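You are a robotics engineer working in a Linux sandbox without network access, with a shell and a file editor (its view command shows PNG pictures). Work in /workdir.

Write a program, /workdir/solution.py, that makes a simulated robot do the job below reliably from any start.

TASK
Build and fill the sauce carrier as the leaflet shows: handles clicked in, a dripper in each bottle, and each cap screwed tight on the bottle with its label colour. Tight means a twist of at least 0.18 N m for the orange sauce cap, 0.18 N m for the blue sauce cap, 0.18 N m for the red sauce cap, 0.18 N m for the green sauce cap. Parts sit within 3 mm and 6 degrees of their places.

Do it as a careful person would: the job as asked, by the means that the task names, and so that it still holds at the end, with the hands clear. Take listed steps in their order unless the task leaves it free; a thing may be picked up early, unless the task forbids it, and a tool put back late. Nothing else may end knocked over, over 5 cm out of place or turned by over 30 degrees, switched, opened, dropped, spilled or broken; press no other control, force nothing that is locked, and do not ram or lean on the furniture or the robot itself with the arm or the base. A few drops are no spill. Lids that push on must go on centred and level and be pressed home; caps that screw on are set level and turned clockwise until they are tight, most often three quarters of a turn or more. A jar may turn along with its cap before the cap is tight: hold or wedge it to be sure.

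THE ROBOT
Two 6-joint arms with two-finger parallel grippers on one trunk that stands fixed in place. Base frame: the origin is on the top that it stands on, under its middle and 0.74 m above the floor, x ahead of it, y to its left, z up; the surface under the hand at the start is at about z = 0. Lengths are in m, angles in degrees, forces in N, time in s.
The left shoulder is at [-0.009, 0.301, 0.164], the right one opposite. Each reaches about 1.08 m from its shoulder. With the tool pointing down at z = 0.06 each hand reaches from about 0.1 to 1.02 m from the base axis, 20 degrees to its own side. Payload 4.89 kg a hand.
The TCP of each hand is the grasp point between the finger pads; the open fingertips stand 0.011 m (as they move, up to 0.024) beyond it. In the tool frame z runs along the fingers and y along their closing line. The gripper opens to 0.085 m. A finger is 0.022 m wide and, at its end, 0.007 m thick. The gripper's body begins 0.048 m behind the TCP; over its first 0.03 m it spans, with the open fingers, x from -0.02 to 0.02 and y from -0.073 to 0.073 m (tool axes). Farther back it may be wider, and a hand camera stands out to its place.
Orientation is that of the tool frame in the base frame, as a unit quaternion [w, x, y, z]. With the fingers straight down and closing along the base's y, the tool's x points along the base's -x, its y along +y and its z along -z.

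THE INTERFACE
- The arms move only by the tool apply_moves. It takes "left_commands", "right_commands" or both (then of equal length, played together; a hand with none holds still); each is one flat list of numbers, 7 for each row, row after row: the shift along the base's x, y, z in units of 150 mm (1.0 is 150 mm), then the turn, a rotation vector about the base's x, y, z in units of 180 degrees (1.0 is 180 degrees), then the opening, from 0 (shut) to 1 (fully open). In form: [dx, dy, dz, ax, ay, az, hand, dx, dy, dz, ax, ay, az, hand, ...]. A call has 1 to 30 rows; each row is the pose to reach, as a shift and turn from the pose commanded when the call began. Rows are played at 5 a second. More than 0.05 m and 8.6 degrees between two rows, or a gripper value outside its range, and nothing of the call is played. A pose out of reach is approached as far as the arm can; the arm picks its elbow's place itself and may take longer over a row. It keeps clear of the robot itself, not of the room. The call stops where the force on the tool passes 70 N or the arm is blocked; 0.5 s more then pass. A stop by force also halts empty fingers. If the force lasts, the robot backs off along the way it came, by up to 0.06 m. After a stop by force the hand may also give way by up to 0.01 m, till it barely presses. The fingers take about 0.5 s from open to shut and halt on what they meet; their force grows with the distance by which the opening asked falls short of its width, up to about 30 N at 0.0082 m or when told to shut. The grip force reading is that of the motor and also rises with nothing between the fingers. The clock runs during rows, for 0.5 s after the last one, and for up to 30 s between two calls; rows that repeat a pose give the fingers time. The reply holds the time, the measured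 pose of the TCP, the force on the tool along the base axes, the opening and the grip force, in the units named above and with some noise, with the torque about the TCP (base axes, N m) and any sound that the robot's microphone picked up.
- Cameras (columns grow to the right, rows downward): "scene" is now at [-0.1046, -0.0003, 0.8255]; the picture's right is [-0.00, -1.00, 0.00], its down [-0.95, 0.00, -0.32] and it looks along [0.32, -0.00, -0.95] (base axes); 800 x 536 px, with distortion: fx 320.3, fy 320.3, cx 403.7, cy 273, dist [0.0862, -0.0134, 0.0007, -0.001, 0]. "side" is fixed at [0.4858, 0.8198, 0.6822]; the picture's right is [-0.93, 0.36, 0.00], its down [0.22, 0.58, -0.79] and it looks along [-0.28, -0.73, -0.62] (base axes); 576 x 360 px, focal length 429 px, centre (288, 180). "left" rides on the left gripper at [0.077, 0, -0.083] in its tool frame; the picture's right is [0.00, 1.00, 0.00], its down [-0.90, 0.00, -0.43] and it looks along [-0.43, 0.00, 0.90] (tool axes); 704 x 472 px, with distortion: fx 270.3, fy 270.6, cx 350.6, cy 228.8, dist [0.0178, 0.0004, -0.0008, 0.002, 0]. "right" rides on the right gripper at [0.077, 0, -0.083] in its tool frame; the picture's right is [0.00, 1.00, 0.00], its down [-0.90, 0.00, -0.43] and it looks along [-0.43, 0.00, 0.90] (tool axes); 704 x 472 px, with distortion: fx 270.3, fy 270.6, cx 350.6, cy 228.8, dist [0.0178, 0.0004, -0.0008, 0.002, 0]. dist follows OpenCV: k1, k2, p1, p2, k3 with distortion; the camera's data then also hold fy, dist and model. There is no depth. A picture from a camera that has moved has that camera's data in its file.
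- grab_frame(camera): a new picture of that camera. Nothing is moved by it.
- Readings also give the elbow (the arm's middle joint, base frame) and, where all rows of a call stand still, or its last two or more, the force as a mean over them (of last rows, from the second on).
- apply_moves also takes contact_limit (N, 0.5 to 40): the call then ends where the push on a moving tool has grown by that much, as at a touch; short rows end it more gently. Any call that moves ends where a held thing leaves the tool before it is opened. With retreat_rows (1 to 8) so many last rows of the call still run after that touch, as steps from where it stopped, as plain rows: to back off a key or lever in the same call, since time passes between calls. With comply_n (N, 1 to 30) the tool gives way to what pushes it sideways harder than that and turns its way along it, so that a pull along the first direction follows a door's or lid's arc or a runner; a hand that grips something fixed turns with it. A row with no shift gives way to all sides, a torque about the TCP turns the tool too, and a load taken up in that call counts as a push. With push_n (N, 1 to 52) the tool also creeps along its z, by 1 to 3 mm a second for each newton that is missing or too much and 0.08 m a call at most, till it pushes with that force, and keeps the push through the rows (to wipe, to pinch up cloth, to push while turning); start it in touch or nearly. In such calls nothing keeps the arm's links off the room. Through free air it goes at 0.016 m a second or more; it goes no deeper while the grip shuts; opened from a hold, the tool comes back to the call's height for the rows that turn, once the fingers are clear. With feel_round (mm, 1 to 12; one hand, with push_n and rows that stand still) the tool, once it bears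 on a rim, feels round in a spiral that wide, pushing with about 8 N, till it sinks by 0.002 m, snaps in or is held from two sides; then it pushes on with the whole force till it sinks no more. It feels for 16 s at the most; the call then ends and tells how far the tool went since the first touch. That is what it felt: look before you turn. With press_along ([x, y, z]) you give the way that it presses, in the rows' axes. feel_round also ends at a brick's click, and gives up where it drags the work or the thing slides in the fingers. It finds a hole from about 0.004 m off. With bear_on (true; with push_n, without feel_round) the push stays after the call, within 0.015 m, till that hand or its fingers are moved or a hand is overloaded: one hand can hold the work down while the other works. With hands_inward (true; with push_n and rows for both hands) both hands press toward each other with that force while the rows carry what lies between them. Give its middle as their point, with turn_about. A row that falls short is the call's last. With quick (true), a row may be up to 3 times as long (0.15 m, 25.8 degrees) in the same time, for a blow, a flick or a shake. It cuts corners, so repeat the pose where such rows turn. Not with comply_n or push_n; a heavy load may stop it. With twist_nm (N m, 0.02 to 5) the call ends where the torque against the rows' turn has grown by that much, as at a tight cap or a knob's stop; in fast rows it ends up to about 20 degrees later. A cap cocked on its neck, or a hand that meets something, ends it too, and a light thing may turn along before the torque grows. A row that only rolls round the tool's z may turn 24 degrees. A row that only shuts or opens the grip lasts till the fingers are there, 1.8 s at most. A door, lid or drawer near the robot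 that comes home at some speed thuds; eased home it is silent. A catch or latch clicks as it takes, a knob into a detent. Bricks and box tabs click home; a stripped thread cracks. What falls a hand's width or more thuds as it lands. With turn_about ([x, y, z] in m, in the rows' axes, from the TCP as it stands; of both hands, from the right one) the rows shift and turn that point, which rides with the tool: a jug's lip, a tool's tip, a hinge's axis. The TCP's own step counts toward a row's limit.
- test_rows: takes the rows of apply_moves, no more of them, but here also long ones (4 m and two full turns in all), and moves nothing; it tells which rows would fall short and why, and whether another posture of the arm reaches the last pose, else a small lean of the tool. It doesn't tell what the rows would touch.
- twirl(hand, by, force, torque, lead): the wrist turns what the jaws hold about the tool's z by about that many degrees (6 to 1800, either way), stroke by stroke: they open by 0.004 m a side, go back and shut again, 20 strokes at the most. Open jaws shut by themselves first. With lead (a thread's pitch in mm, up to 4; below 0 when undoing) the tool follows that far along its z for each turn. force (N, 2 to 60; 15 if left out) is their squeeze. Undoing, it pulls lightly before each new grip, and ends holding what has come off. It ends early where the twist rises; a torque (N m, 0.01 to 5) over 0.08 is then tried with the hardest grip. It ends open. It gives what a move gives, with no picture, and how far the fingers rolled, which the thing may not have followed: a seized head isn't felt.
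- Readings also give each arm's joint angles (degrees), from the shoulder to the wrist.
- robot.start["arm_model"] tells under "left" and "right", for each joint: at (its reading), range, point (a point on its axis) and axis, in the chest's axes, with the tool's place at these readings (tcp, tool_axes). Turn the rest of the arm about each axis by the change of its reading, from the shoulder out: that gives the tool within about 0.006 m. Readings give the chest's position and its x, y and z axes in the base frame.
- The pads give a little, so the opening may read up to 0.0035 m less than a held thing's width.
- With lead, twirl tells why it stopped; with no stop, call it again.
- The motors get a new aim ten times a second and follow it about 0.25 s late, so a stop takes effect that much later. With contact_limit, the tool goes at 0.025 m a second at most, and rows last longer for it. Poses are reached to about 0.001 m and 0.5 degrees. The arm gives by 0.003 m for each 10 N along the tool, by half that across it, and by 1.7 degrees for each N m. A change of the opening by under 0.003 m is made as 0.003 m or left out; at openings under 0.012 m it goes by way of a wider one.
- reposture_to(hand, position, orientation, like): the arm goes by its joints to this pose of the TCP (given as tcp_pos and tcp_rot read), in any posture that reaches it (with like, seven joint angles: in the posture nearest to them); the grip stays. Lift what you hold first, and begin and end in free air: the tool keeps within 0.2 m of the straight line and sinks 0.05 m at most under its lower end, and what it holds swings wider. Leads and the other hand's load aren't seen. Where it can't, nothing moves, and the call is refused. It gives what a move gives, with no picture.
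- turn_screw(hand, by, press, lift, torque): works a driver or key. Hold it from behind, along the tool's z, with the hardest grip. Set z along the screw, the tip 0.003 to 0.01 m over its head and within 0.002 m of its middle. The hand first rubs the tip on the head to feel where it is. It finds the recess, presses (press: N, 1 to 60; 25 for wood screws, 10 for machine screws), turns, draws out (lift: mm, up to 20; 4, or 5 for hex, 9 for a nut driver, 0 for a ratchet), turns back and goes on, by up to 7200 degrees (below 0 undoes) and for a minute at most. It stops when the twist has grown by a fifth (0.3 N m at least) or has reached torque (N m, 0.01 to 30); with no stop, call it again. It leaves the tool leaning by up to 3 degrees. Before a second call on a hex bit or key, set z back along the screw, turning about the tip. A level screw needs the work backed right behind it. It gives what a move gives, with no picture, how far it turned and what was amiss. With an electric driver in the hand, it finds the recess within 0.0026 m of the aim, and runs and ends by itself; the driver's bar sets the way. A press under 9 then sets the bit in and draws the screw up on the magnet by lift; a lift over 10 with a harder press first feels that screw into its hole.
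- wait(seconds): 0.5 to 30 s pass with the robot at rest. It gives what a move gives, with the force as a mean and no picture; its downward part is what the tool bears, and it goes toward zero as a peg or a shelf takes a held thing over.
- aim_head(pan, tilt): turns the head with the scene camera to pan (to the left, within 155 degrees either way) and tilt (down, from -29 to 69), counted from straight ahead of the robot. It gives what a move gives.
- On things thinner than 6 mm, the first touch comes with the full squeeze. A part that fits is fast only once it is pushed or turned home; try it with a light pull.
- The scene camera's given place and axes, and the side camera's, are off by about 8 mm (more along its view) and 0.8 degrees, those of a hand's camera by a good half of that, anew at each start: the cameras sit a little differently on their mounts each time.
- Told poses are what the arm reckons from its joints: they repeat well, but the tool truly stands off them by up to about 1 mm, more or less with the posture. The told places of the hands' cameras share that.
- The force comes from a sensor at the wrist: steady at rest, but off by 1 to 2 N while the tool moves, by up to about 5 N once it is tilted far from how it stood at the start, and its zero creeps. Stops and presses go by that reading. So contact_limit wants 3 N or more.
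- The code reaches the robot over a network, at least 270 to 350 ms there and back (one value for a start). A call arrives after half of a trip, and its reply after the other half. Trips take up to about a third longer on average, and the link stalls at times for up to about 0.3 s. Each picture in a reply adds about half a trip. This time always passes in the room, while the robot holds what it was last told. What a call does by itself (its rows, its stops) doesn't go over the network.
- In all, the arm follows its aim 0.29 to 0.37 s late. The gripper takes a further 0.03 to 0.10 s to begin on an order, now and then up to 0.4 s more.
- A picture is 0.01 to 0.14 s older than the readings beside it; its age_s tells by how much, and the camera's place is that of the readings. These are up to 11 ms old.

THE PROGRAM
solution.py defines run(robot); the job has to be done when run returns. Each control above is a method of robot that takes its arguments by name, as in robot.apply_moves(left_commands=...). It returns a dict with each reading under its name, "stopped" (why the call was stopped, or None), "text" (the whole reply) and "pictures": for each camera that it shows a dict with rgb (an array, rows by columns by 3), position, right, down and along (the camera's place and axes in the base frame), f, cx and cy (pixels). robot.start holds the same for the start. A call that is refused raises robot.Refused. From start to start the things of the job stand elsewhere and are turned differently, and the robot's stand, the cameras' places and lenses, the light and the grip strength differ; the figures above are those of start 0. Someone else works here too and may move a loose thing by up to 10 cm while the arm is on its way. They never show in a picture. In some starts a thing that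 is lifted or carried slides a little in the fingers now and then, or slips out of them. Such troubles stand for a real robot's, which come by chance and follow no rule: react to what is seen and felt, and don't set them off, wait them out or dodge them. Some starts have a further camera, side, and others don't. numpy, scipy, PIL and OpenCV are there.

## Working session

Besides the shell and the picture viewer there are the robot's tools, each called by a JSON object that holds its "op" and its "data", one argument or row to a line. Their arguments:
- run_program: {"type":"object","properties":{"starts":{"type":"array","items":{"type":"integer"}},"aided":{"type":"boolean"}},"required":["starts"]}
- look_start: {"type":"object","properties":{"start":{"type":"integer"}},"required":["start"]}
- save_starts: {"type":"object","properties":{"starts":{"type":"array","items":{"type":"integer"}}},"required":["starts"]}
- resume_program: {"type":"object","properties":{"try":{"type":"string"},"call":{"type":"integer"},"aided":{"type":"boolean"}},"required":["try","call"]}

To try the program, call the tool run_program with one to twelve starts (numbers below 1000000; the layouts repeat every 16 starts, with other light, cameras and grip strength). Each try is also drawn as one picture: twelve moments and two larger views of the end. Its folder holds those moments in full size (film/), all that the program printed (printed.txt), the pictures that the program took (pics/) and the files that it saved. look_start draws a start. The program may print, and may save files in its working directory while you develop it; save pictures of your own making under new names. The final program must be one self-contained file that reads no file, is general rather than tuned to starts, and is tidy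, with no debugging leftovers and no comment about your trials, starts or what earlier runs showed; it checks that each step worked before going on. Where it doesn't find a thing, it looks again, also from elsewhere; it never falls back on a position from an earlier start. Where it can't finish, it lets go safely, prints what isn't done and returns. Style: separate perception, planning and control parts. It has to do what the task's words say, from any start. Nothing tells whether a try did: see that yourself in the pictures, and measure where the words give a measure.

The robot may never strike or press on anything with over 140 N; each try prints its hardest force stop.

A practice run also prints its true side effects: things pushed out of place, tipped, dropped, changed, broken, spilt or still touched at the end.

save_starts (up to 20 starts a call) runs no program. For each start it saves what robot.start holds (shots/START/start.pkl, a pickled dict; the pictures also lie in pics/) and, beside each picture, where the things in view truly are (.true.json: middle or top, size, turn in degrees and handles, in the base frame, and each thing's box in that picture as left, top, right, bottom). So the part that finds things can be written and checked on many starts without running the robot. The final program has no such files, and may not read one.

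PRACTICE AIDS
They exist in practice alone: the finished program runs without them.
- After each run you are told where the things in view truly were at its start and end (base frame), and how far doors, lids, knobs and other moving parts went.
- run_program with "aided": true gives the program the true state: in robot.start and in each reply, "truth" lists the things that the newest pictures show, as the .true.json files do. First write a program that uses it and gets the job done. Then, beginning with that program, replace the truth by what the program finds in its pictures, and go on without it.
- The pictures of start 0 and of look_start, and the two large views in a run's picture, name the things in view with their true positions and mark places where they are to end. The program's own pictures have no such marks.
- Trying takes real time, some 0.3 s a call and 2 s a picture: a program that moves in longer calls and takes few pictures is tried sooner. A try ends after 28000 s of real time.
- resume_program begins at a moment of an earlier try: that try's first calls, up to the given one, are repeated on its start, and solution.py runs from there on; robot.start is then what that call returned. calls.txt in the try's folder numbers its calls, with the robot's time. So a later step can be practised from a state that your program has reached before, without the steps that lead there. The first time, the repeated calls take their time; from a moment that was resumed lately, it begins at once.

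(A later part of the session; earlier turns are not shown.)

```bash
cd /workdir && cat src/h_hand.py src/i_job.py
```

```text
# ======================================================================================
# Control: one arm
# ======================================================================================

ROW_UNITS = np.array([0.15] * 3 + [np.pi] * 3)
BRISK, STEADY, CAREFUL, CREEP = 0.042, 0.016, 0.005, 0.002  # metres per row
TURN_PER_ROW = 7.5 * DEG


class Setback(Exception):
    """Something did not go as planned; the step can be tried again."""


class Hand:
    """Moves one arm and reads its sensors. `readings` is shared by both hands."""

    def __init__(self, robot, readings, side):
        self.robot, self.readings, self.side = robot, readings, side
        shoulder = np.add(robot.start["arm_model"][side]["point"][0], robot.start["chest position"])
        self.linkage = Linkage(shoulder)
        self.mount = NOMINAL_MOUNT
        self.opening = FULLY_OPEN
        self.load, self.load_pose, self.load_width = None, None, 0.0

    def read(self, name):
        return np.array(self.readings[f"{self.side}_{name}"], float)

    @property
    def pose(self):
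        rotation = Rotation.from_quat(np.roll(self.read("tcp_rot"), -1))
        return shift(self.read("tcp_pos")) @ turn(rotation.as_rotvec())

    @property
    def height(self):
        return self.read("tcp_pos")[2]

    @property
    def posture(self):
        return self.posture_for(self.pose)

    def posture_for(self, pose):
        return self.linkage.postures(pose[None])[0]

    @property
    def width(self):
        return float(np.clip(self.read("width"), 0, FULLY_OPEN))

    @property
    def load_points(self):
        return apply(self.load_pose, self.load.kind.shape.extremes) if self.load else np.zeros((0, 3))

    def picture(self):
        return Picture(self.robot.grab_frame(camera=self.side)["pictures"][self.side])

    def send(self, steps, **options):
        """Plays one row for each step from the present pose. True if a touch ended it early."""
        rows = np.c_[np.array(steps) / ROW_UNITS, np.full(len(steps), self.opening / FULLY_OPEN)]
        try:
            reply = self.robot.apply_moves(**{f"{self.side}_commands": rows.ravel().tolist()}, **options)
        except self.robot.Refused as refusal:
            raise Setback(f"a move was refused: {refusal}") from refusal
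        self.readings.clear()
        self.readings.update(reply)
        self._check_load()
        if reply["stopped"] and "contact_limit" not in options:
            raise Setback(f"the {self.side} arm {reply['stopped']}")
        return bool(reply["stopped"])

    def _check_load(self):
        part = self.load
        if part:
            part.pose = self.pose @ self.load_pose
            if self.width < 0.5 * self.load_width:
                self.load, part.state, part.doubted = None, LOOSE, True
                raise Setback(f"the {part.kind.name} slipped out of the fingers")

    def _travel(self, poses_at, stride, **options):
        """Goes along poses_at(0..1), setting off and arriving gently."""
        way = poses_at(np.linspace(0, 1, 21))
        steps = 20 * np.array([difference(after, before) for before, after in zip(way, way[1:])])
        rows = max(length(steps[:, :3]).max() / stride, length(steps[:, 3:]).max() / TURN_PER_ROW, 1)
        calls = int(max(rows // 29, length(steps[:, 3:]).max() // (165 * DEG))) + 1
        paces = np.r_[0.5, np.ones(int(np.ceil(rows / calls)) - 1), 0.5]
        for call in range(calls):
            poses = poses_at((call + np.cumsum(paces) / paces.sum()) / calls)
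            if self.send([difference(pose, self.pose) for pose in poses], **options):
                return True
            if length(difference(poses[-1], self.pose) * [1, 1, 1, 0.1, 0.1, 0.1]) > 6 * MM:
                raise Setback(f"the {self.side} arm fell short of its aim")
        return False

    def follow(self, route):
        for posture in route:
            start = self.posture
            self._travel(lambda shares: self.linkage.poses(start + np.outer(shares, posture - start)), BRISK)

    def glide(self, pose, stride=STEADY, **options):
        """Goes straight to a pose. With contact_limit, True if it touched something on the way."""
        start = self.pose
        step = difference(pose, start)
        return self._travel(lambda shares: [nudged(start, share * step) for share in shares], stride, **options)

    def feel_way_to(self, pose):
        """Goes straight to a pose where nothing should be in the way."""
        if self.glide(pose, CAREFUL, contact_limit=6):
            raise Setback(f"the {self.side} hand met something")

    def settle_at(self, pose):
        """Makes small corrections till the tool stands as near to the pose as the arm allows."""
        for _ in range(4):
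            error = difference(pose, self.pose)
            if length(error[:2]) < 0.3 * MM and length(error[:3]) < MM:
                return
            self.send([error])

    def set_opening(self, opening):
        self.opening = min(opening, FULLY_OPEN)
        self.send(np.zeros((2, 6)))

    def pinch(self, width):
        """Shuts the fingers on something of this width. If there is none, they open again."""
        self.set_opening(0)
        closed_on_it = max(width - 4.5 * MM, 0.4 * width) < self.width < width + 3 * MM
        if not closed_on_it:
            self.set_opening(max(width, self.width) + FINGER_PLAY)
        return closed_on_it

    def hold(self, part, pose_in_tool):
        self.load, self.load_pose, self.load_width = part, pose_in_tool, self.width
        part.state, part.carrier = HELD, None

    def let_go(self):
        if self.load:
            self.load.state, self.load = LOOSE, None
        self.set_opening(self.width + FINGER_PLAY)

    def back_off(self, distance=STAND_OFF):
        self.glide(backed_off(self.pose, distance))

    def spin_to(self, spin, axis, per_row=TURN_PER_ROW, **options):
        """Turns the upright tool to this spin, keeping it over the point `axis`."""
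        for remaining_calls in range(int(abs(spin - self.posture[5]) // (170 * DEG)) + 1, 0, -1):
            angle = (spin - self.posture[5]) / remaining_calls
            upright = standing(np.r_[axis[:2], self.height], yaw_of(self.pose @ TOOL_DOWN)) @ TOOL_DOWN
            angles = np.linspace(0, angle, int(abs(angle) / per_row) + 2)
            self.send([difference(pose, self.pose) for pose in upright @ turn(np.outer(angles, -Z))], **options)


# ======================================================================================
# Control: the job
# ======================================================================================

TIGHT_TWIST = 0.18
TIGHT_CAP_HEIGHT = 0.14
PLACE_TOLERANCE = 3 * MM
SOCKET_DEPTH = 0.018
SEARCH_OFFSETS = np.r_[[0 * Z], circle(5) * 0.8 * MM, circle(8) * 1.6 * MM]


class Job:
    """Builds the carrier step by step, looking before and after each."""

    def __init__(self, robot):
        readings = dict(robot.start)
        self.hands = {side: Hand(robot, readings, side) for side in SIDES}
        self.scene = Scene()
        self.planner = Planner(self.scene, {side: hand.linkage for side, hand in self.hands.items()},
                               lambda side: self.hands[side].posture)
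        self.parts_in = {}
        self.finished = set()
        self.origin = None

    @property
    def base(self):
        return self.scene.all_of(BASE)[0]

    # ---- getting about and looking ----

    def go(self, hand, posture):
        """Brings an arm to a posture by a free way, with the other arm out of that way."""
        other = self.hands[OTHER[hand.side]]
        for arm, goal in (other, self.planner.parking(other.side)), (hand, posture):
            if length((goal - arm.posture) * TRAVEL_WEIGHTS) > (0.03 if arm is other else 0.002):
                room = self.planner.room(arm.side, other_parked=False)
                route = room.route(arm.posture, goal, max(arm.width, arm.opening), arm.load_points)
                if route is None:
                    raise Setback(f"the {arm.side} arm has no free way")
                arm.follow(route)

    def view_from(self, hand):
        """A new picture by a hand's camera."""
        screens = [(shape_of(CAMERA_POLE), np.eye(4))]
        for arm in self.hands.values():
            capsules = arm.linkage.capsules(arm.posture[None])[0]
            screens += [(shape_of(capsules[:Linkage.ELBOW] if arm is hand else capsules), np.eye(4)),
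                        (hand_shape(arm.width), arm.pose)]
        return View(hand.picture(), hand.pose @ hand.mount, tuple(screens))

    def look_at(self, hand, *things):
        """Measures the things and the hand's load from where the hand is."""
        view = self.view_from(hand)
        if hand.load:
            hand.load_pose = pose_in_hand(view, hand.load.kind, hand.pose, hand.load_pose)
            hand.load.pose = hand.pose @ hand.load_pose
        self.scene.update(view)
        for thing in things:
            if thing not in self.scene.things or not self.scene.measure(view, thing):
                raise Setback(f"the {thing.kind.name} is not where it should be")

    def get_ready(self):
        """Draws the arms in, finds where their cameras sit and looks round their shoulders."""
        for hand in self.hands.values():
            heading, _, height = hand.posture[:3]
            pictures = [hand.picture()]
            for posture in ((heading, 0.36, height, 0, 0, 0),
                            (heading, 0.36, CRUISE, 0, 0, hand.linkage.outward * 100 * DEG)):
                hand.follow([np.array(posture)])
                pictures.append(hand.picture())
            hand.mount = measure_mount(pictures)
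            self.scene.update(self.view_from(hand), KINDS)

    def find(self, *kinds):
        """Looks from one place after another till all things of these kinds are known."""
        looks = []
        while self.scene.missing(*kinds):
            missing = self.scene.missing(*kinds)
            if len(looks) == 24:
                raise Setback("can't find: " + ", ".join(kind.name for kind in missing))
            target = self.planner.next_target(missing, looks)
            hand = self.go_to_see(target, [view.eye for view, _ in looks])
            looks.append((self.view_from(hand), target))
            self.scene.update(looks[-1][0], kinds, widen=0.02 * max(len(looks) - 6, 0))

    def go_to_see(self, target, earlier_eyes=()):
        for side, posture in self.planner.viewpoints(target, earlier_eyes)[:6]:
            try:
                self.go(self.hands[side], posture)
                return self.hands[side]
            except Setback as setback:
                print(f"Trying another viewpoint: {setback}.")
        raise Setback("no viewpoint can be reached")

    # ---- handling parts ----

    def reach_for(self, hand, thing, grip, opening):
        """Brings the fingers round a thing, after a last look at it from close by."""
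        hand.opening = min(opening, FULLY_OPEN)
        self.go(hand, hand.posture_for(backed_off(thing.pose @ grip, STAND_OFF)))
        self.look_at(hand, thing)
        hand.glide(backed_off(thing.pose @ grip, 0.04))
        hand.feel_way_to(thing.pose @ grip)
        hand.settle_at(thing.pose @ grip)

    def pick_up(self, part, transfer):
        hand, width = self.hands[transfer.side], transfer.pinch.width * MM
        self.reach_for(hand, part, transfer.grip, width + FINGER_PLAY)
        planned = inverse(transfer.grip)
        miss = difference(inverse(hand.pose) @ part.pose, planned)
        if not hand.pinch(width):
            self.scene.disbelieve(part)
            raise Setback(f"the fingers did not close on the {part.kind.name}")
        hand.hold(part, nudged(planned, miss * [1, 0, 1, 0, 1, 0]))
        hand.glide(raised(hand.pose, LIFT))
        return hand

    def hover_over(self, hand, goal, depth, *landmarks):
        """Carries the load to a little above the seat, `depth` deep, of its goal, and looks."""
        self.look_at(hand)
        self.go(hand, hand.posture_for(raised(goal @ inverse(hand.load_pose), depth + HOVER)))
        self.look_at(hand, *landmarks)

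    def lower_load(self, hand, goal, depth):
        """Lowers the load from `depth` above its goal till it bears. Tells how far above it stays."""
        aim = goal @ inverse(hand.load_pose)
        if not hand.glide(raised(aim, depth), CAREFUL, contact_limit=5):
            hand.settle_at(raised(aim, depth))
            hand.glide(raised(hand.pose, -depth - 4 * MM), CREEP, contact_limit=6)
        return hand.height - aim[2, 3]

    def slide_in(self, hand, goal, depth, state=LOOSE, carrier=None):
        """Slides the load down to its goal. Where it bears on an edge, it is lifted and tried beside."""
        part, above = hand.load, depth
        hand.glide(raised(goal @ inverse(hand.load_pose), depth + 0.014), CAREFUL)
        for offset in SEARCH_OFFSETS:
            above = self.lower_load(hand, shift(offset) @ goal, above + 3 * MM)
            if above < 3 * MM:
                hand.let_go()
                part.pose, part.state, part.carrier = goal, state, carrier
                hand.back_off()
                return
            hand.glide(raised(hand.pose, 3 * MM))
        hand.glide(raised(hand.pose, depth + HOVER - above))
        raise Setback(f"the {part.kind.name} does not go down into its place")

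    def set_down(self, hand, spot, carrier=None):
        """Stands the load on a free spot, or in a socket of the carrier."""
        depth = SOCKET_DEPTH if carrier else 0.008
        self.hover_over(hand, spot, LIFT - HOVER)
        self.slide_in(hand, spot, depth, LOOSE, carrier)

    def support_of(self, seat):
        """The thing that takes the seat's part."""
        if seat.kind in (DRIPPER, CAP):
            return next(part for other, part in self.parts_in.items()
                        if other.kind is BOTTLE and other.sauce == seat.sauce)
        return self.base

    def goal_of(self, seat):
        goal, support = seat.pose_on(self.base.pose), self.support_of(seat)
        if support.kind is BOTTLE:
            goal[:2, 3] = support.pose[:2, 3]
        return goal

    def insert(self, hand, seat, spin):
        part, depth = hand.load, seat.depth * MM
        self.hover_over(hand, self.goal_of(seat) @ spin, depth, self.support_of(seat))
        self.slide_in(hand, self.goal_of(seat) @ spin, depth, FITTED, self.support_of(seat))
        self.parts_in[seat] = part

    def bring(self, seats):
        """Takes a part one move nearer to one of these seats."""
        self.find(BASE, seats[0].kind)
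        for seat, part in ((seat, part) for seat in seats for part in self.scene.things if seat.takes(part)):
            goal = self.goal_of(seat)
            transfer = self.planner.transfer(part, goal, seat.depth * MM + HOVER)
            if transfer:
                break
        else:
            raise Setback(f"no hand can bring the {seats[0]}")
        self.origin = part.pose, part.carrier
        hand = self.pick_up(part, transfer)
        if transfer.goal is goal:
            self.insert(hand, seat, transfer.spin)
        else:
            self.set_down(hand, transfer.goal @ transfer.spin)

    def bring_base_within_reach(self):
        if self.planner.can_finish_on(self.base.pose):
            return
        slide = self.planner.base_shift(self.base)
        if slide is None:
            raise Setback("the base can't be brought within reach")
        hand, width = self.hands[slide.side], slide.pinch.width * MM
        self.reach_for(hand, self.base, slide.grip, width + FINGER_PLAY)
        if not hand.pinch(width):
            raise Setback("the fingers did not close on the base")
        hand.glide(slide.goal @ slide.grip, CAREFUL, contact_limit=15)
        self.scene.move(self.base, slide.goal)
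        hand.let_go()
        hand.back_off()
        self.look_at(hand, self.base)

    # ---- fastening ----

    def press_down(self, hand, reach, force):
        """Feels down with shut fingers and keeps pressing on what they meet."""
        if not hand.glide(raised(hand.pose, -reach), CREEP, contact_limit=5):
            raise Setback("the fingers met nothing to press on")
        hand.send(np.zeros((8, 6)), push_n=force, press_along=[0, 0, -1], bear_on=True)

    def screw_on(self, cap):
        """Runs the cap down between the fingers, then tightens it under pressing fingertips.

        The pressure wedges the bottle against the base, so that it can't turn along.
        """
        top = CAP.shape.bounds.high * Z
        plan = self.planner.turning(apply(cap.pose, top), self.planner.obstacles())
        if plan is None:
            raise Setback("no hand can turn the cap")
        hand, (first, last) = self.hands[plan[0]], plan[1][[0, -1], 5]
        self.reach_for(hand, cap, inverse(cap.pose) @ hand.linkage.poses(plan[1])[0], CAP_WIDTH + FINGER_PLAY)
        axis = cap.pose[:3, 3].copy()
        for _ in range(int(np.ceil(640 * DEG / (first - last)))):
            if not hand.pinch(CAP_WIDTH):
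                raise Setback("the fingers did not close on the cap")
            hand.spin_to(last, axis, push_n=8)
            hand.let_go()
            hand.spin_to(first, axis, 20 * DEG, quick=True)
        cap.pose[2, 3] = TIGHT_CAP_HEIGHT
        hand.glide(raised(hand.pose, apply(cap.pose, top)[2] + fingertip(0) + 0.01 - hand.height))
        hand.set_opening(0)
        idle = hand.read("ft_torque")[2]
        self.press_down(hand, 0.016, 50)
        twists = []
        for spin in first - np.array([30, 60, 90]) * DEG:
            hand.spin_to(spin, axis, 4 * DEG, push_n=50, bear_on=True)
            twists.append(hand.read("ft_torque")[2] - idle)
        hand.back_off()
        if np.median(twists) < TIGHT_TWIST + 0.02:
            raise Setback(f"the cap took a twist of only {np.median(twists):.2f} N m")

    def click_in(self, handle):
        plan = self.planner.pressing(handle)
        if plan is None:
            raise Setback("no hand can press the handle")
        hand, touching = self.hands[plan[0]], plan[1]
        hand.opening = 0
        self.go(hand, hand.posture_for(backed_off(touching, STAND_OFF)))
        self.look_at(hand, handle)
        hand.set_opening(0)
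        hand.feel_way_to(raised(touching, 0.008))
        self.press_down(hand, 0.014, 48)
        clicked = "heard" in hand.readings
        hand.back_off()
        if not clicked:
            raise Setback("the handle did not click")

    # ---- the whole ----

    def advance(self, seats):
        """Does the next thing that one of these seats needs."""
        seat = next((seat for seat in seats if seat in self.parts_in), None)
        if seat is None:
            self.bring(seats)
            return
        if seat.kind is CAP:
            self.screw_on(self.parts_in[seat])
        elif seat.kind is HANDLE:
            self.click_in(self.parts_in[seat])
        self.finished.add(seat)

    def recover(self):
        """Leaves both hands empty and clear of the things."""
        for hand in self.hands.values():
            if hand.load:
                self.set_down(hand, *self.origin)
            if hand.height < 0.24:
                hand.back_off()

    def persist(self, action, *arguments):
        for remaining in range(3, -1, -1):
            try:
                return action(*arguments)
            except Setback as setback:
                print(f"Setback: {setback}.")
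                self.recover()
                if not remaining:
                    raise

    def run(self):
        try:
            self.get_ready()
            self.find(*KINDS)
            self.persist(self.bring_base_within_reach)
            for step in LEAFLET_STEPS:
                while not self.finished.issuperset(step):
                    self.persist(self.advance, [seat for seat in step if seat not in self.finished])
            print("The carrier is built and filled.")
        except Setback as setback:
            undone = ", ".join(str(seat) for seat in SEATS if seat not in self.finished)
            print(f"Stopped, because {setback}. Not done: {undone}.")


def run(robot):
    Job(robot).run()
```

```bash
cd /workdir && cat dev/build.sh dev/debug.py dev/util.py dev/lg.sh dev/resume.sh dev/sub.py dev/par.sh dev/t_inhand.py dev/slides.py; ls runs | tail -30
```

```text
#!/bin/bash
# build.sh        -> dev/lib.py only;  build.sh debug [extra.py] -> solution.py with logging;  build.sh final -> clean solution.py
cd /workdir; cat src/[a-z]_*.py > dev/lib.py
if [ "$1" = debug ]; then cat dev/lib.py dev/debug.py $2 > solution.py; fi
if [ "$1" = final ]; then cp dev/lib.py solution.py; fi
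python -c "import ast;ast.parse(open('/workdir/dev/lib.py').read())"


# ---- development only: logging wrapper ----
import pickle as _pk, time as _tm, traceback as _tb, builtins as _bi, copy as _cp
np.set_printoptions(precision=2, suppress=True, linewidth=220)
_U = np.r_[[MM] * 3, [DEG] * 3]
class _Spy:
    def __init__(s, robot):
        s.r, s.start, s.Refused, s.n, s.t, s.frame = robot, robot.start, robot.Refused, 0, 0, None
        s.truth = robot.start.get('truth'); s.npic = 0
    def apply_moves(s, **k):
        rep = s.r.apply_moves(**k); s.n += 1; s.t = rep['time_s']
        a = 'left' if 'left_commands' in k else 'right'
        extra = {q: (v[:110].replace('the force on the tool changed by as much as was asked; the commanded pose now', 'touch') if isinstance(v, str) else v) for q, v in rep.items() if v and not q.startswith(('left_', 'right_', 'chest', 'head', 'text', 'time', 'pict', 'truth')) and 'joints allow' not in q}
        _log(f"  mv {a[0]} n{len(k[a + '_commands']) // 7} { {q: v for q, v in k.items() if 'commands' not in q} or ''} p{(np.array(rep[a + '_tcp_pos']) * 1000).round(1)} w{rep[a + '_width'] * 1000:.1f} F{np.array(rep[a + '_force'])} T{np.array(rep[a + '_ft_torque'])} {extra or ''}")
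        return rep
    def wait(s, **k):
        rep = s.r.wait(**k); s.n += 1; s.t = rep['time_s']; return rep
    def test_rows(s, **k):
        s.n += 1; return s.r.test_rows(**k)
    def grab_frame(s, **k):
        rep = s.r.grab_frame(**k); s.n += 1; s.frame = rep['pictures'][k['camera']]; s.truth = rep.get('truth'); return rep
def _log(text):
    _LOG.write(f"{_SPY.n} {_SPY.t:.0f} {text}\n"); _LOG.flush()
def print(*a):
    _log('PRINT ' + ' '.join(map(str, a))); _bi.print(f'{_SPY.n}', *[str(x)[:110] for x in a])
def _true_gap(t):
    word = {'base': 'base', 'slat': 'slat', 'cap': ' cap'}.get(t.kind.name, t.kind.name)
    c = [x for x in _SPY.truth or [] if word in x['name']]
    if not c: return ''
    x = min(c, key=lambda x: length(np.array(x['centre']) - t.middle))
    return f" true-est{((np.array(x['centre']) - t.middle) * 1000).round(1)} yaw{x['yaw']} tilt{x.get('tilt', 0)}"
def _show(x):
    if isinstance(x, Thing): return f"<{x.sauce} {x.kind.name} {(x.pose[:3, 3] * 1000).round(1)} y{yaw_of(x.pose) / DEG:.1f} up{x.pose[2, 2]:.2f} {x.state}{'?' * int(x.doubted)}>"
    if isinstance(x, Hand): return x.side
    if isinstance(x, Seat): return f'{x}{x.place}'
    if isinstance(x, Kind): return x.name
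    if isinstance(x, Transfer): return f"T({x.side} w{x.pinch.width} lean{np.arccos(np.clip(-x.grip[2, 2], -1, 1)) / DEG:.0f} c{x.cost:.2f})"
    if isinstance(x, np.ndarray) and x.shape == (4, 4): return str((x[:3, 3] * 1000).round(1))
    if isinstance(x, (list, tuple)): return '[' + ','.join(_show(y) for y in x[:4]) + ']'
    if isinstance(x, float): return f'{x:.4f}'
    return str(x).replace('\n', '')[:60]
def _trace(cls, *names):
    for name in names:
        def make(f, name):
            def g(self, *a, **k):
                _log(f"{name} {' '.join(map(_show, a))}"); t0 = _tm.process_time(); r = f(self, *a, **k)
                if r is not None or cls is not Job: _log(f"  {name} -> {_show(r)} cpu{_tm.process_time() - t0:.1f}")
                return r
            return g
        if hasattr(cls, name): setattr(cls, name, make(getattr(cls, name), name))
def _state(job):
    T = job.scene.things
    return dict(things=[{**t.__dict__, 'kind': t.kind.name, 'carrier': T.index(t.carrier) if t.carrier in T else None} for t in T],
                parts_in={SEATS.index(s): T.index(p) for s, p in job.parts_in.items() if p in T}, finished=[SEATS.index(s) for s in job.finished],
                hands={a: dict(pose=h.pose, width=h.width, mount=h.mount, opening=h.opening, load=T.index(h.load) if h.load else None, load_pose=h.load_pose, load_width=h.load_width, shoulder=h.linkage.shoulder) for a, h in job.hands.items()})
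_view_from = Job.view_from
def _view(self, hand):
    v = _view_from(self, hand)
    with open('looks.pkl', 'ab') as f: _pk.dump(dict(n=_SPY.n, side=hand.side, frame={k: x for k, x in _SPY.frame.items() if k != 'rgb'}, truth=_SPY.truth, **_state(self)), f)
    return v
Job.view_from = _view
_update = Scene.update
def _upd(self, view, *a, **k):
    old = {t: (t.doubted, t.pose) for t in self.things}; t0 = _tm.process_time(); _update(self, view, *a, **k)
    _log(f"  update cpu{_tm.process_time() - t0:.1f} " + ' '.join(['+' + _show(t) + f's{t.support:.2f}' + _true_gap(t) for t in self.things if t not in old] + ['-' + _show(t) for t in old if t not in self.things] + ['~' + _show(t) + _true_gap(t) for t in self.things if t in old and old[t][0] != t.doubted]))
Scene.update = _upd
_check = Scene.measure
def _chk(self, view, thing):
    p = thing.pose; t0 = _tm.process_time(); r = _check(self, view, thing)
    _log(f"  closeup {r} {_show(thing)} moved{(difference(thing.pose, p) / _U)[[0, 1, 5]]} sup{EdgeMatch(view.past(self.besides(thing)), thing.kind.shape, thing.pose, 1.2).support:.2f}{_true_gap(thing)} cpu{_tm.process_time() - t0:.1f}")
    return r
Scene.measure = _chk
_pih = pose_in_hand
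def pose_in_hand(view, kind, tool, expected):
    r = _pih(view, kind, tool, expected)
    _log(f"  inhand {kind.name} {difference(r, expected) / _U} sup{EdgeMatch(view, kind.shape, tool @ r, 1.2).mean_support:.2f}{_true_gap(Thing(kind, tool @ r))}")
    return r
_trace(Job, 'find', 'go_to_see', 'reach_for', 'pick_up', 'lower_load', 'set_down', 'insert', 'screw_on', 'click_in', 'recover', 'bring_base_within_reach', 'centre', 'inspect', 'tighten', 'put_away', 'hand_over', 'slide_base', 'slide_in')
_trace(Planner, 'transfer', 'base_shift', 'can_finish_on')
_trace(Room, 'route')
_RESUME = None
def _restore(spy):
    st = _RESUME; spy.n = st['n']
    spy.start = {**spy.wait(seconds=0.5), 'arm_model': {a: {'point': [h['shoulder']]} for a, h in st['hands'].items()}, 'chest position': [0, 0, 0]}
    job = Job(spy); KN = {k.name: k for k in KINDS + (LEAFLET,)}
    T = job.scene.things = [Thing(**{**t, 'kind': KN[t['kind']]}) for t in st['things']]
    for t in T: t.carrier = None if t.carrier is None else T[t.carrier]
    job.parts_in = {SEATS[s]: T[p] for s, p in st['parts_in'].items()}; job.finished = {SEATS[s] for s in st['finished']}
    for a, h in st['hands'].items():
        H = job.hands[a]; H.mount, H.opening, H.load_pose, H.load_width = h['mount'], h['opening'], h['load_pose'], h['load_width']
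        H.load = None if h['load'] is None else T[h['load']]
    job.get_ready = lambda: None
    return job
def _resume(spy): _restore(spy).run()
def run(robot):
    global _LOG, _SPY
    _LOG = open('log.txt', 'w'); _SPY = _Spy(robot); t0 = _tm.time()
    try:
        if _RESUME: _resume(_SPY)
        else: Job(_SPY).run()
    except Exception:
        _log(_tb.format_exc()); _bi.print(_tb.format_exc()[-500:])
    _bi.print(f'calls {_SPY.n} sim {_SPY.t:.0f} cpu {_tm.process_time():.0f}')
import pickle, numpy as np, sys, time, glob
sys.path.insert(0,'/workdir/dev')
from lib import *
from rect import rect, sheet
np.set_printoptions(precision=2,suppress=True,linewidth=200)
U=np.r_[[MM]*3,[DEG]*3]
def dataset(s,tags=('survey',),run='014'):
    truth,log=pickle.load(open(f'/workdir/runs/{run}_start{s}/views.pkl','rb'))
    M={side:measure_mount([Picture(l[2]) for l in [l for l in log if l[1]==side][1:3]]) for side in ('left','right')}
    V=[View(Picture(l[2]),l[3][l[1]][0]@M[l[1]],[(hand_shape(.085),l[3][l[1]][0])]) for l in log if l[0] in tags]
    return truth,V
def rv(v,o,u,w,ur,vr,s,grid=10,gamma=1): return rect({'rgb':v.picture.rgb},o,u,w,ur,vr,s,grid,gamma,v.project)
def dimfit(obs, groups, spread=1.2):
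    """obs: (view, shape, pose); groups: name -> f(points mm)-> displacement per mm"""
    A=[];ms=[]
    for v,sh,P in obs:
        m=EdgeMatch(v,sh,P,1.6)
        J=np.stack([np.sum((v.project(apply(P,m.points+f(m.points*1000)*1e-4))-m.pixels)*m.normals,1)*10 for f in groups.values()],1)
        A.append(J); ms.append(m)
    x=np.zeros(len(groups))
    for it in range(12):
        N=np.eye(len(x))*.5; g=-x*.5
        for J,m in zip(A,ms):
            m.spread=spread*(1.6 if it<5 else 1); gap,sup=m.pull(J@x); w=m.weights*sup/(sup+.3)
            N+=J.T@(J*w[:,None]); g+=J.T@(gap*w)
        x+=np.linalg.solve(N,g)
    sd=np.sqrt(np.diag(np.linalg.inv(N)))
    print('  '.join(f'{k}:{a:+.2f}({s:.2f})' for k,a,s in zip(groups,x,sd)))
def coord(ax,val,cond=lambda p:True):
    def f(p):
        d=np.zeros_like(p); v=np.abs(p[:,ax]) if ax<2 else p[:,ax]
        d[:,ax]=(np.abs(v-val)<1e-3)*cond(p)*(np.sign(p[:,ax]) if ax<2 else 1); return d
    return f
def overlay(v,items,sc=2,crop=None,gamma=.7):
    im=cv2.resize((255*(v.picture.rgb/255)**gamma).astype(np.uint8),None,fx=sc,fy=sc,interpolation=cv2.INTER_CUBIC)
    for sh,P in items:
        m=EdgeMatch(v,sh,P,1); gap,sup=m.pull()
        for (x,y),s in zip((m.pixels+.5)*sc-.5,sup):
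            c=(0,255,0) if s>.25 else (255,0,255)
            if sc>=2: cv2.circle(im,(int(round(x*16)),int(round(y*16))),12,c,-1,cv2.LINE_AA,4)
            else: im[int(round(y)),int(round(x))]=c
    if crop: im=im[int(crop[1]*sc):int(crop[3]*sc),int(crop[0]*sc):int(crop[2]*sc)]
    return im
import json
from PIL import Image
MOUNTS=pickle.load(open('/workdir/dev/mounts.pkl','rb'))
def pic3(run,name,width=None):
    f=glob.glob(f'/workdir/runs/{run}_start3/pics/{name}_*.json')[0]; c=json.load(open(f)); c['rgb']=np.array(Image.open(f[:-4]+'png').convert('RGB'))
    side='left' if 'left' in f else 'right'
    T=shift(-np.array({'left':[1.23,-.43,-.25],'right':[.36,-.19,-.08]}[side])*MM)@told_camera_pose(c)@inverse(NOMINAL_MOUNT)
    v=View(Picture(c),T@MOUNTS[3,side],[(hand_shape(width),T)] if width is not None else []); v.tool=T; return v
def true_things(truth,caps=True):
    out=[]
    for t in truth:
        n=t['name']; k=[K for w,K in(('base',BASE),('slat',SLAT),('divider',DIVIDER),('handle',HANDLE),('bottle',BOTTLE),('dripper',DRIPPER),(' cap',CAP)) if w in n]
        if not k: continue
        k=k[0]; c=[c for w,c in(('comeback','orange'),('ranch','blue'),('pepper','red'),('green','green'),('orange','orange'),('blue','blue'),('red ','red')) if w in n]
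        P=standing(t['centre'],t['yaw']*DEG)@shift(-k.shape.middle)
        th=Thing(k,P,sauce=c[0] if c else ''); th.tilt=t.get('tilt',0); out.append(th)
    b=[t for t in out if t.kind is BOTTLE and t.sauce=='green']
    if caps and b:
        for dx,c in((-.07,'green'),(0,'orange'),(.07,'red')):
            th=Thing(CAP,shift([dx,.075,0])@b[0].pose,sauce=c); th.tilt=0; out.append(th)
    return out

def told_camera_pose(picture):
    pose = shift(picture["position"])
    pose[:3, :3] = Rotation.from_matrix(np.c_[picture["right"], picture["down"], picture["along"]]).as_matrix()
    return pose

def looks(run):
    out=[]; f=open(f'/workdir/runs/{run}/looks.pkl','rb')
    while True:
        try: out.append(pickle.load(f))
        except EOFError: break
    files=sorted(glob.glob(f'/workdir/runs/{run}/pics/*.json'))
    metas=[(x,json.load(open(x))) for x in files]
    for l in out:
        c=[x for x,m in metas if l['side'] in x.split('/')[-1] and np.allclose(m['position'],l['frame']['position'],atol=1e-6) and np.allclose(m['along'],l['frame']['along'],atol=1e-6)]
        l['file']=c[0][:-4]+'png' if c else None
    return out
KN={k.name:k for k in KINDS+(LEAFLET,)}
def things_of(l):
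    T=[Thing(**{**t,'kind':KN[t['kind']]}) for t in l['things']]
    for t in T: t.carrier=None if t.carrier is None else T[t.carrier]
    return T
def view_of(l):
    fr=dict(l['frame']); fr['rgb']=np.array(Image.open(l['file']).convert('RGB')); h=l['hands'][l['side']]
    screens=[(shape_of(CAMERA_POLE),np.eye(4))]
    for side,a in l['hands'].items():
        L=Linkage(a['shoulder']); c=L.capsules(L.postures(a['pose'][None]))[0]
        screens+=[(shape_of(c[:3] if side==l['side'] else c),np.eye(4)),(hand_shape(a['width']),a['pose'])]
    return View(Picture(fr),h['pose']@h['mount'],tuple(screens))
def save(name,*ims,cols=None):
    h=max(i.shape[0] for i in ims); w=max(i.shape[1] for i in ims); cols=cols or len(ims); rows=(len(ims)+cols-1)//cols
    W=np.zeros((h*rows,w*cols,3),np.uint8)
    for k,i in enumerate(ims): W[k//cols*h:k//cols*h+i.shape[0],k%cols*w:k%cols*w+i.shape[1]]=i
    Image.fromarray(W).save(f'/workdir/pics/{name}.png')
_LC={}
def look(run,n):
    if run not in _LC: _LC[run]=looks(run)
    return next(l for l in _LC[run] if l['n']==n)
#!/bin/bash
# lg.sh RUN_start N  [pattern]: compact log
sed -e "s/{\"\(left\|right\) joints allow a turn about the tool's z of\": \[[^]]*\]}//; s/\"\(left\|right\) joints allow a turn about the tool's z of\": \[[^]]*\]//" /workdir/runs/$1/log.txt | cut -c1-${W:-230}
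#!/bin/bash
# resume.sh RUN_startS N [extra.py]: build solution.py that restores the state stored at look N
cd /workdir; python - "$1" "$2" <<'P'
import pickle,sys
f=open(f'/workdir/runs/{sys.argv[1]}/looks.pkl','rb')
while True:
    l=pickle.load(f)
    if l['n']==int(sys.argv[2]): break
l.pop('truth'); l.pop('frame')
open('/tmp/_res.py','w').write(f"_RESUME = _pk.loads({pickle.dumps(l)!r})\n")
P
cat $3 /dev/null >> /tmp/_res.py; dev/build.sh debug /tmp/_res.py
def sub(path, old, new, count=1):
    path=path if '/' in path else __import__('glob').glob(f'/workdir/src/{path}_*.py')[0]
    s=open(path).read(); assert old in s, (path, old[:70]); open(path,'w').write(s.replace(old,new,count))
def between(path, a, b, new):
    """replace from marker a up to (not including) marker b; b=None -> end"""
    path=path if '/' in path else __import__('glob').glob(f'/workdir/src/{path}_*.py')[0]
    s=open(path).read(); i=s.index(a); j=len(s) if b is None else s.index(b,i+1); open(path,'w').write(s[:i]+new+s[j:])
#!/bin/bash
# par.sh script RUN starts... : split over two cores
cd /workdir/dev; s=$1; r=$2; shift; shift; a=(); b=(); i=0; for x in "$@"; do if (( i++ % 2 )); then b+=($x); else a+=($x); fi; done
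export OMP_NUM_THREADS=1 OPENBLAS_NUM_THREADS=1
python $s $r "${a[@]}" > /tmp/o1 2>&1 & python $s $r "${b[@]}" > /tmp/o2 2>&1; wait; cat /tmp/o1 /tmp/o2
from util import *
from slides import carries,true_of
for s in sys.argv[2:]:
    run=f'{sys.argv[1]}_start{s}'; o=[]; t0=time.time(); n=0
    for c in carries(run):
        P=c[0][3]
        for l,h,k,first in c:
            P=pose_in_hand(view_of(l),k,h['pose'],P); n+=1
        x=true_of(l,Thing(k,h['pose']@first)); d=(apply(P,k.shape.middle)-apply(first,k.shape.middle))*1000; pit=difference(P,first)[4]/DEG
        tr=(apply(inverse(h['pose']),x['centre'])-apply(first,k.shape.middle))*1000 if x else np.zeros(3)
        o.append(f"{k.name[:2]}{l['n']}({d[0]:.1f},{d[2]:.1f},{pit:.1f}/{x and x.get('tilt',0)})"+('!!'+str(tr.round(1)) if length(d-tr)>1.7 else ''))
    print(s,round((time.time()-t0)/max(n,1),1),' '.join(o))
from util import *
def true_of(l,t):
    w={'cap':' cap'}.get(t.kind.name,t.kind.name); c=[x for x in l['truth'] or [] if w in x['name']]
    x=min(c,key=lambda x:length(np.array(x['centre'])-t.middle),default=None)
    return x if x and length(np.array(x['centre'])-t.middle)<.03 else None
def carries(run):
    """lists of (look, hand dict, kind, first load_pose) for the first two looks of each carry"""
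    out=[]; prev=None
    for l in looks(run):
        h=l['hands'][l['side']]
        if h['load'] is None: prev=None; continue
        if prev is None: prev=[]; out.append(prev); first=h['load_pose']
        if len(prev)<2: prev.append((l,h,KN[l['things'][h['load']]['kind']],first))
    return out
if __name__=='__main__':
  for d in sorted(glob.glob(f'/workdir/runs/{sys.argv[1]}_start*')):
    run=d.split('/')[-1]; o=[]
    for c in carries(run):
        s=''
        for l,h,k,first in c:
            x=true_of(l,Thing(k,h['pose']@first))
            if x is None: continue
            dlt=(apply(inverse(h['pose']),x['centre'])-apply(first,k.shape.middle))*1000
            s+=f"[{l['n']}:{dlt[0]:.1f},{dlt[1]:.1f},{dlt[2]:.1f},t{x.get('tilt',0)}]" if length(dlt)>1.6 or x.get('tilt',0)>1 else '.'
        o.append(k.name[:2]+s)
    print(run,' '.join(o))
009_start3
010_start3
011_start3
012_start3
013_start19
013_start3
013_start35
014_start0
014_start14
014_start2
014_start20
014_start3
014_start4
014_start6
014_start8
014_start9
015_start14
015_start3
016_start1
016_start10
016_start11
016_start12
016_start13
016_start14
016_start15
016_start2
016_start3
016_start5
016_start7
016_start8
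```

```bash
cd /workdir && grep -c screw_on runs/016_start*/log.txt; for s in 8; do W=200 dev/lg.sh 016_start$s | awk '/screw_on/{c++} c==1' | head -60; done
```

```text
runs/016_start1/log.txt:0
runs/016_start10/log.txt:0
runs/016_start11/log.txt:0
runs/016_start12/log.txt:0
runs/016_start13/log.txt:0
runs/016_start14/log.txt:4
runs/016_start15/log.txt:0
runs/016_start2/log.txt:0
runs/016_start3/log.txt:4
runs/016_start5/log.txt:0
runs/016_start7/log.txt:0
runs/016_start8/log.txt:4
566 1004 screw_on <orange cap [404.5 316.  146. ] y48.6 up1.00 fitted>
566 1004 reach_for left <orange cap [404.5 316.  146. ] y48.6 up1.00 fitted> [ 0.  0. 36.] 0.0437
566 1004 route [ 0.1   0.34  0.33  0.02 -0.01  0.23] [ 0.09  0.33  0.33 -0.    0.    2.88] 0.0437 []
566 1004   route -> [[ 0.09  0.33  0.33 -0.    0.    2.88]] cpu0.1
567 1010   mv l n22  p[405.3 316.5 252.1] w43.5 F[-0.3 -0.1 -0.3] T[ 0.03 -0.03 -0.01] 
568 1010   update cpu0.2 
568 1010   closeup True <orange cap [403.7 315.6 146. ] y48.7 up1.00 fitted> moved[-1.26  0.38  0.  ] sup0.77
569 1012   mv l n3  p[403.1 315.2 221.7] w43.5 F[ 0.2 -0.3  0.3] T[0.05 0.04 0.  ] 
570 1015   mv l n9 {'contact_limit': 6} p[403.7 315.4 181.7] w43.5 F[-0.3 -0.3  0. ] T[ 0.04 -0.03  0.  ] 
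571 1017   mv l n2  p[403.8 315.3 182. ] w29.3 F[-0.7 -0.5  0.4] T[ 0.06 -0.09 -0.01] 
572 1022   mv l n24 {'push_n': 8} p[404.3 315.9 180.9] w29.3 F[-1.9  0.4  7.7] T[0.05 0.   0.02] 
573 1028   mv l n24 {'push_n': 8} p[404.3 314.7 179.6] w29.3 F[ 0.8 -2.6  6.7] T[-0.08 -0.15  0.03] 
574 1030   mv l n2  p[404.3 314.6 179.6] w43.3 F[ 0.1 -0.4  0.1] T[ 0.06  0.02 -0.01] 
575 1033   mv l n10 {'quick': True} p[402.8 316.6 176.2] w43.3 F[-0.1 -0.6  0.3] T[ 0.09  0.   -0.01] 
576 1036   mv l n10 {'quick': True} p[403.4 315.6 176. ] w43.3 F[-0.6  0.  -0.1] T[ 0.01 -0.07  0.  ] 
577 1038   mv l n2  p[403.4 315.5 176. ] w29.3 F[-0.2 -0.4  0.3] T[ 0.01 -0.01  0.  ] 
578 1044   mv l n24 {'push_n': 8} p[404.4 315.4 174.3] w29.3 F[ 1.2 -2.   6.9] T[-0.27 -0.04  0.03] 
579 1049   mv l n23 {'push_n': 8} p[403.1 316.  173.5] w29.3 F[0.  0.9 8.2] T[0.3  0.06 0.04] 
580 1051   mv l n2  p[403.1 316.  173.5] w43.3 F[-0.4 -0.6  0.3] T[ 0.08 -0.05 -0.01] 
581 1054   mv l n10 {'quick': True} p[403.4 315.5 171. ] w43.3 F[-0.3 -0.4  0.2] T[ 0.06 -0.03  0.  ] 
582 1057   mv l n10 {'quick': True} p[404.2 315.4 170.4] w43.3 F[-0.1 -0.5  0.3] T[ 0.07  0.   -0.01] 
583 1059   mv l n4  p[403.8 315.3 204.7] w43.3 F[-0.6 -1.  -0.1] T[ 0.15 -0.06 -0.02] 
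584 1060   mv l n2  p[403.7 315.3 204.5] w0.0 F[-0.3 -1.1  0. ] T[ 0.16 -0.03 -0.02] 
585 1063   mv l n10 {'contact_limit': 5} p[404.1 315.2 193.6] w0.0 F[-1.  -0.3  1.2] T[ 0.06 -0.07  0.01] {'stopped': 'stopped in row 10 (left hand): touch l', 'stopped in row 10 (left hand)': "touch 
586 1066   mv l n8 {'push_n': 50, 'press_along': [0, 0, -1], 'bear_on': True} p[405.7 315.5 192.7] w0.0 F[-7.6 -1.8 52. ] T[0.08 0.36 0.01] 
587 1068   mv l n9 {'push_n': 50, 'bear_on': True} p[404.7 315.5 192.7] w0.0 F[-4.9 -1.  49.8] T[0.06 0.19 0.22] 
588 1071   mv l n9 {'push_n': 50, 'bear_on': True} p[404.5 316.  192.7] w0.0 F[ 0.5 -0.9 49.1] T[ 0.11 -0.14  0.28] 
589 1074   mv l n9 {'push_n': 50, 'bear_on': True} p[404.6 315.7 192.7] w0.0 F[ 1.3  0.5 51.2] T[-0.1  -0.08  0.23] 
590 1076   mv l n6  p[399.7 315.2 241.9] w0.0 F[-0.5 -0.4 -0.4] T[ 0.07 -0.07 -0.02] 
590 1076 PRINT Setback: the left arm fell short of its aim.
590 1076 recover 
```

```bash
cd /workdir && for s in 3 8 14; do echo S$s; W=150 dev/lg.sh 016_start$s | awk '/screw_on/{c++} c>=1' | grep -E "closeup|push_n|contact_limit': 5|n6  p" | sed -e "s/'push_n'/P/; s/'press_along': \[0, 0, -1\], //; s/, 'bear_on': True//; s/{'stopped.*//" | head -24; done
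```

```text
S3
510 953   closeup True <orange cap [321.7 228.4 146. ] y36.4 up1.00 fitted> moved[-0.16 -0.95  0.  ] sup0.73
518 971   mv l n23 {P: 8} p[322.  227.6 180.1] w28.7 F[-0.3  0.7  6.7] T[ 0.   -0.09  0.02] 
519 976   mv l n24 {P: 8} p[321.4 228.4 178.6] w28.7 F[-1.1  0.2  7.2] T[-0.12 -0.08  0.02] 
524 991   mv l n23 {P: 8} p[321.9 228.4 174. ] w29.0 F[-0.6  0.8  5.5] T[-0.07  0.07  0.03] 
525 997   mv l n24 {P: 8} p[321.6 228.4 173.3] w29.0 F[-1.8  1.3  7.8] T[-0.1   0.09  0.07] 
531 1011   mv l n10 {'contact_limit': 5} p[322.1 227.9 193.5] w0.0 F[-1.   0.2  0.5] T[ 0.   -0.07  0.  ] 
532 1014   mv l n8 {P: 50} p[323.4 228.1 193. ] w0.0 F[-7.1  1.1 51.9] T[0.14 0.31 0.01] 
533 1016   mv l n9 {P: 50} p[322.4 227.4 192.9] w0.0 F[-3.5 -0.7 50.2] T[ 0.01 -0.03  0.23] 
534 1019   mv l n9 {P: 50} p[322.5 228.2 192.9] w0.0 F[-2.7 -2.2 49.8] T[-0.15 -0.1   0.26] 
535 1022   mv l n9 {P: 50} p[322.3 228.3 192.9] w0.0 F[ 1.8 -2.1 51.9] T[-0.28 -0.08  0.3 ] 
536 1024   mv l n6  p[317.3 229.5 242.6] w0.0 F[-0.4  0.4 -0.2] T[-0.07 -0.04  0.  ] 
538 1028   closeup True <orange cap [320.9 229.7 140. ] y36.4 up1.00 fitted> moved[-0.82  1.34  0.  ] sup0.76
542 1040   mv l n23 {P: 8} p[321.5 230.1 176. ] w29.7 F[-1.2  0.4  7.7] T[0.01 0.   0.09] 
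543 1046   mv l n24 {P: 8} p[321.1 229.7 175.9] w29.7 F[-2.   1.6  7.3] T[-0.03 -0.09  0.08] 
548 1061   mv l n23 {P: 8} p[321.8 229.7 172. ] w29.7 F[-2.   2.2 10.2] T[-0.13  0.06  0.09] 
549 1067   mv l n24 {P: 8} p[320.5 229.9 172. ] w29.7 F[0.  1.  7.1] T[-0.13 -0.05  0.07] 
555 1081   mv l n10 {'contact_limit': 5} p[321.5 229.9 193.7] w0.0 F[-1.5  1.2  1.1] T[-0.15 -0.16  0.  ] 
556 1084   mv l n8 {P: 50} p[322.8 229.6 193. ] w0.0 F[-6.8  3.2 49. ] T[0.03 0.23 0.02] 
557 1086   mv l n9 {P: 50} p[321.9 228.6 193.1] w0.0 F[-4.6  0.5 48.4] T[0.04 0.15 0.26] 
558 1089   mv l n9 {P: 50} p[321.4 229.7 193. ] w0.0 F[-3.4 -0.1 48. ] T[-0.13 -0.07  0.3 ] 
559 1092   mv l n9 {P: 50} p[322.2 229.6 192.9] w0.0 F[ 1.9 -1.6 49.1] T[-0.23 -0.1   0.29] 
560 1094   mv l n6  p[317.1 230.7 242. ] w0.0 F[-1.   1.1 -0.5] T[-0.14 -0.14 -0.01] 
562 1098   closeup True <orange cap [322.  230.7 140. ] y36.4 up1.00 fitted> moved[1.1  0.94 0.  ] sup0.77
570 1116   mv l n23 {P: 8} p[321.9 230.8 176.8] w29.7 F[-2.2  0.6  7.6] T[-0.14 -0.03  0.08] 
S8
568 1010   closeup True <orange cap [403.7 315.6 146. ] y48.7 up1.00 fitted> moved[-1.26  0.38  0.  ] sup0.77
572 1022   mv l n24 {P: 8} p[404.3 315.9 180.9] w29.3 F[-1.9  0.4  7.7] T[0.05 0.   0.02] 
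573 1028   mv l n24 {P: 8} p[404.3 314.7 179.6] w29.3 F[ 0.8 -2.6  6.7] T[-0.08 -0.15  0.03] 
578 1044   mv l n24 {P: 8} p[404.4 315.4 174.3] w29.3 F[ 1.2 -2.   6.9] T[-0.27 -0.04  0.03] 
579 1049   mv l n23 {P: 8} p[403.1 316.  173.5] w29.3 F[0.  0.9 8.2] T[0.3  0.06 0.04] 
585 1063   mv l n10 {'contact_limit': 5} p[404.1 315.2 193.6] w0.0 F[-1.  -0.3  1.2] T[ 0.06 -0.07  0.01] 
586 1066   mv l n8 {P: 50} p[405.7 315.5 192.7] w0.0 F[-7.6 -1.8 52. ] T[0.08 0.36 0.01] 
587 1068   mv l n9 {P: 50} p[404.7 315.5 192.7] w0.0 F[-4.9 -1.  49.8] T[0.06 0.19 0.22] 
588 1071   mv l n9 {P: 50} p[404.5 316.  192.7] w0.0 F[ 0.5 -0.9 49.1] T[ 0.11 -0.14  0.28] 
589 1074   mv l n9 {P: 50} p[404.6 315.7 192.7] w0.0 F[ 1.3  0.5 51.2] T[-0.1  -0.08  0.23] 
590 1076   mv l n6  p[399.7 315.2 241.9] w0.0 F[-0.5 -0.4 -0.4] T[ 0.07 -0.07 -0.02] 
592 1080   closeup True <orange cap [405.  316.1 140. ] y48.7 up1.00 fitted> moved[1.33 0.47 0.  ] sup0.77
597 1095   mv l n23 {P: 8} p[405.4 316.4 175.7] w29.3 F[-0.9 -0.6  9.7] T[0.   0.01 0.12] 
598 1100   mv l n24 {P: 8} p[404.8 315.8 175.7] w29.3 F[-0.5 -1.   6.9] T[-0.06 -0.07  0.09] 
603 1115   mv l n23 {P: 8} p[405.7 315.3 172.2] w29.3 F[-0.3 -1.4  9.8] T[-0.23 -0.05  0.12] 
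604 1121   mv l n24 {P: 8} p[404.8 316.8 172. ] w29.3 F[-0.5 -0.5  7.8] T[0.09 0.   0.09] 
610 1135   mv l n10 {'contact_limit': 5} p[405.8 315.7 193.3] w0.0 F[-1.1 -0.5  1.3] T[ 0.1  -0.07  0.  ] 
611 1138   mv l n8 {P: 50} p[407.3 316.4 192.8] w0.0 F[-7.4 -2.4 51.2] T[0.05 0.33 0.02] 
612 1141   mv l n9 {P: 50} p[405.9 315.4 192.7] w0.0 F[-4.4 -4.3 49.7] T[0.07 0.12 0.2 ] 
613 1143   mv l n9 {P: 50} p[405.9 315.9 192.6] w0.0 F[-1.7 -3.2 51.5] T[ 0.07 -0.12  0.27] 
614 1146   mv l n9 {P: 50} p[405.6 316.1 192.6] w0.0 F[ 2.6 -3.  48. ] T[-0.12 -0.12  0.25] 
615 1148   mv l n6  p[401.3 316.4 242.6] w0.0 F[-0.6 -0.4 -0.5] T[ 0.06 -0.08 -0.02] 
617 1153   closeup True <orange cap [404.4 317.3 140. ] y48.3 up1.00 fitted> moved[-0.79  1.39  0.  ] sup0.80
621 1165   mv l n23 {P: 8} p[404.9 317.6 176.4] w29.3 F[-1.8 -0.5  7.9] T[0.15 0.01 0.06] 
S14
753 1317   closeup True <orange cap [398.3 222.3 146. ] y38.8 up1.00 fitted> moved[ 0.4  -0.18  0.  ] sup0.78
757 1330   mv l n24 {P: 8} p[398.7 222.2 180.9] w28.8 F[0.5 1.1 5.2] T[-0.02  0.27  0.05] 
758 1336   mv l n24 {P: 8} p[398.4 222.6 179.5] w28.8 F[1.2 0.3 6.8] T[0.08 0.13 0.05] 
763 1352   mv l n23 {P: 8} p[398.9 222.3 175.3] w29.2 F[ 0.8 -2.2  6.6] T[-0.23  0.2   0.04] 
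764 1358   mv l n24 {P: 8} p[398.1 222.1 175. ] w29.2 F[0.3 0.7 9.8] T[-0.07  0.18  0.12] 
770 1372   mv l n10 {'contact_limit': 5} p[398.8 222.2 193.6] w0.0 F[-0.4  0.5  1. ] T[-0.04  0.04  0.02] 
771 1375   mv l n8 {P: 50} p[400.  222.3 193.1] w0.0 F[-6.   1.2 50.4] T[0.03 0.46 0.04] 
772 1378   mv l n9 {P: 50} p[399.3 221.2 192.8] w0.0 F[-4.4  1.4 49.7] T[-0.02  0.25  0.26] 
773 1380   mv l n9 {P: 50} p[398.6 222.  192.6] w0.0 F[-1.2  0.4 51. ] T[-0.16  0.18  0.33] 
774 1383   mv l n9 {P: 50} p[399.5 222.1 192.7] w0.0 F[ 2.8 -2.  48. ] T[-0.25  0.23  0.3 ] 
775 1386   mv l n6  p[395.2 223.3 242.7] w0.0 F[1.5 0.2 0. ] T[-0.03  0.22 -0.01] 
777 1390   closeup True <orange cap [399.2 222.6 140. ] y38.7 up1.00 fitted> moved[1.04 0.21 0.  ] sup0.79
782 1403   mv l n23 {P: 8} p[399.4 222.2 175.8] w29.2 F[-0.3  0.3  8.1] T[-0.01  0.24  0.1 ] 
783 1409   mv l n24 {P: 8} p[399.1 222.6 175.7] w29.2 F[0.  1.3 8.7] T[-0.16  0.16  0.14] 
788 1425   mv l n23 {P: 8} p[399.7 222.1 172. ] w29.6 F[0.8 0.4 9.8] T[-0.08  0.16  0.15] 
789 1430   mv l n24 {P: 8} p[399.1 223.3 172.2] w29.6 F[0.  0.6 7.9] T[-0.08  0.12  0.13] 
795 1445   mv l n10 {'contact_limit': 5} p[399.  222.7 193.6] w0.0 F[0.6 0.9 1.1] T[-0.11  0.15  0.02] 
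796 1448   mv l n8 {P: 50} p[400.7 222.4 192.9] w0.0 F[-5.4  2.  48.6] T[-0.11  0.52  0.02] 
797 1451   mv l n9 {P: 50} p[399.6 222.2 192.8] w0.0 F[-4.   0.5 49. ] T[-0.19  0.29  0.3 ] 
798 1453   mv l n9 {P: 50} p[400.8 222.7 192.7] w0.0 F[ 0.2  0.3 48. ] T[-0.18  0.12  0.28] 
799 1456   mv l n9 {P: 50} p[400.8 222.5 192.7] w0.0 F[ 3.8 -1.4 50.3] T[-0.27  0.13  0.3 ] 
800 1458   mv l n6  p[395.  223.  242.4] w0.0 F[1.1 1.  0.1] T[-0.15  0.16  0.01] 
802 1463   closeup True <orange cap [399.5 224.7 140. ] y38.7 up1.00 fitted> moved[-0.3   2.11  0.  ] sup0.82
807 1476   mv l n23 {P: 8} p[399.9 224.2 176.1] w29.2 F[ 0.  -0.1  7.7] T[-0.34  0.16  0.11] 
```

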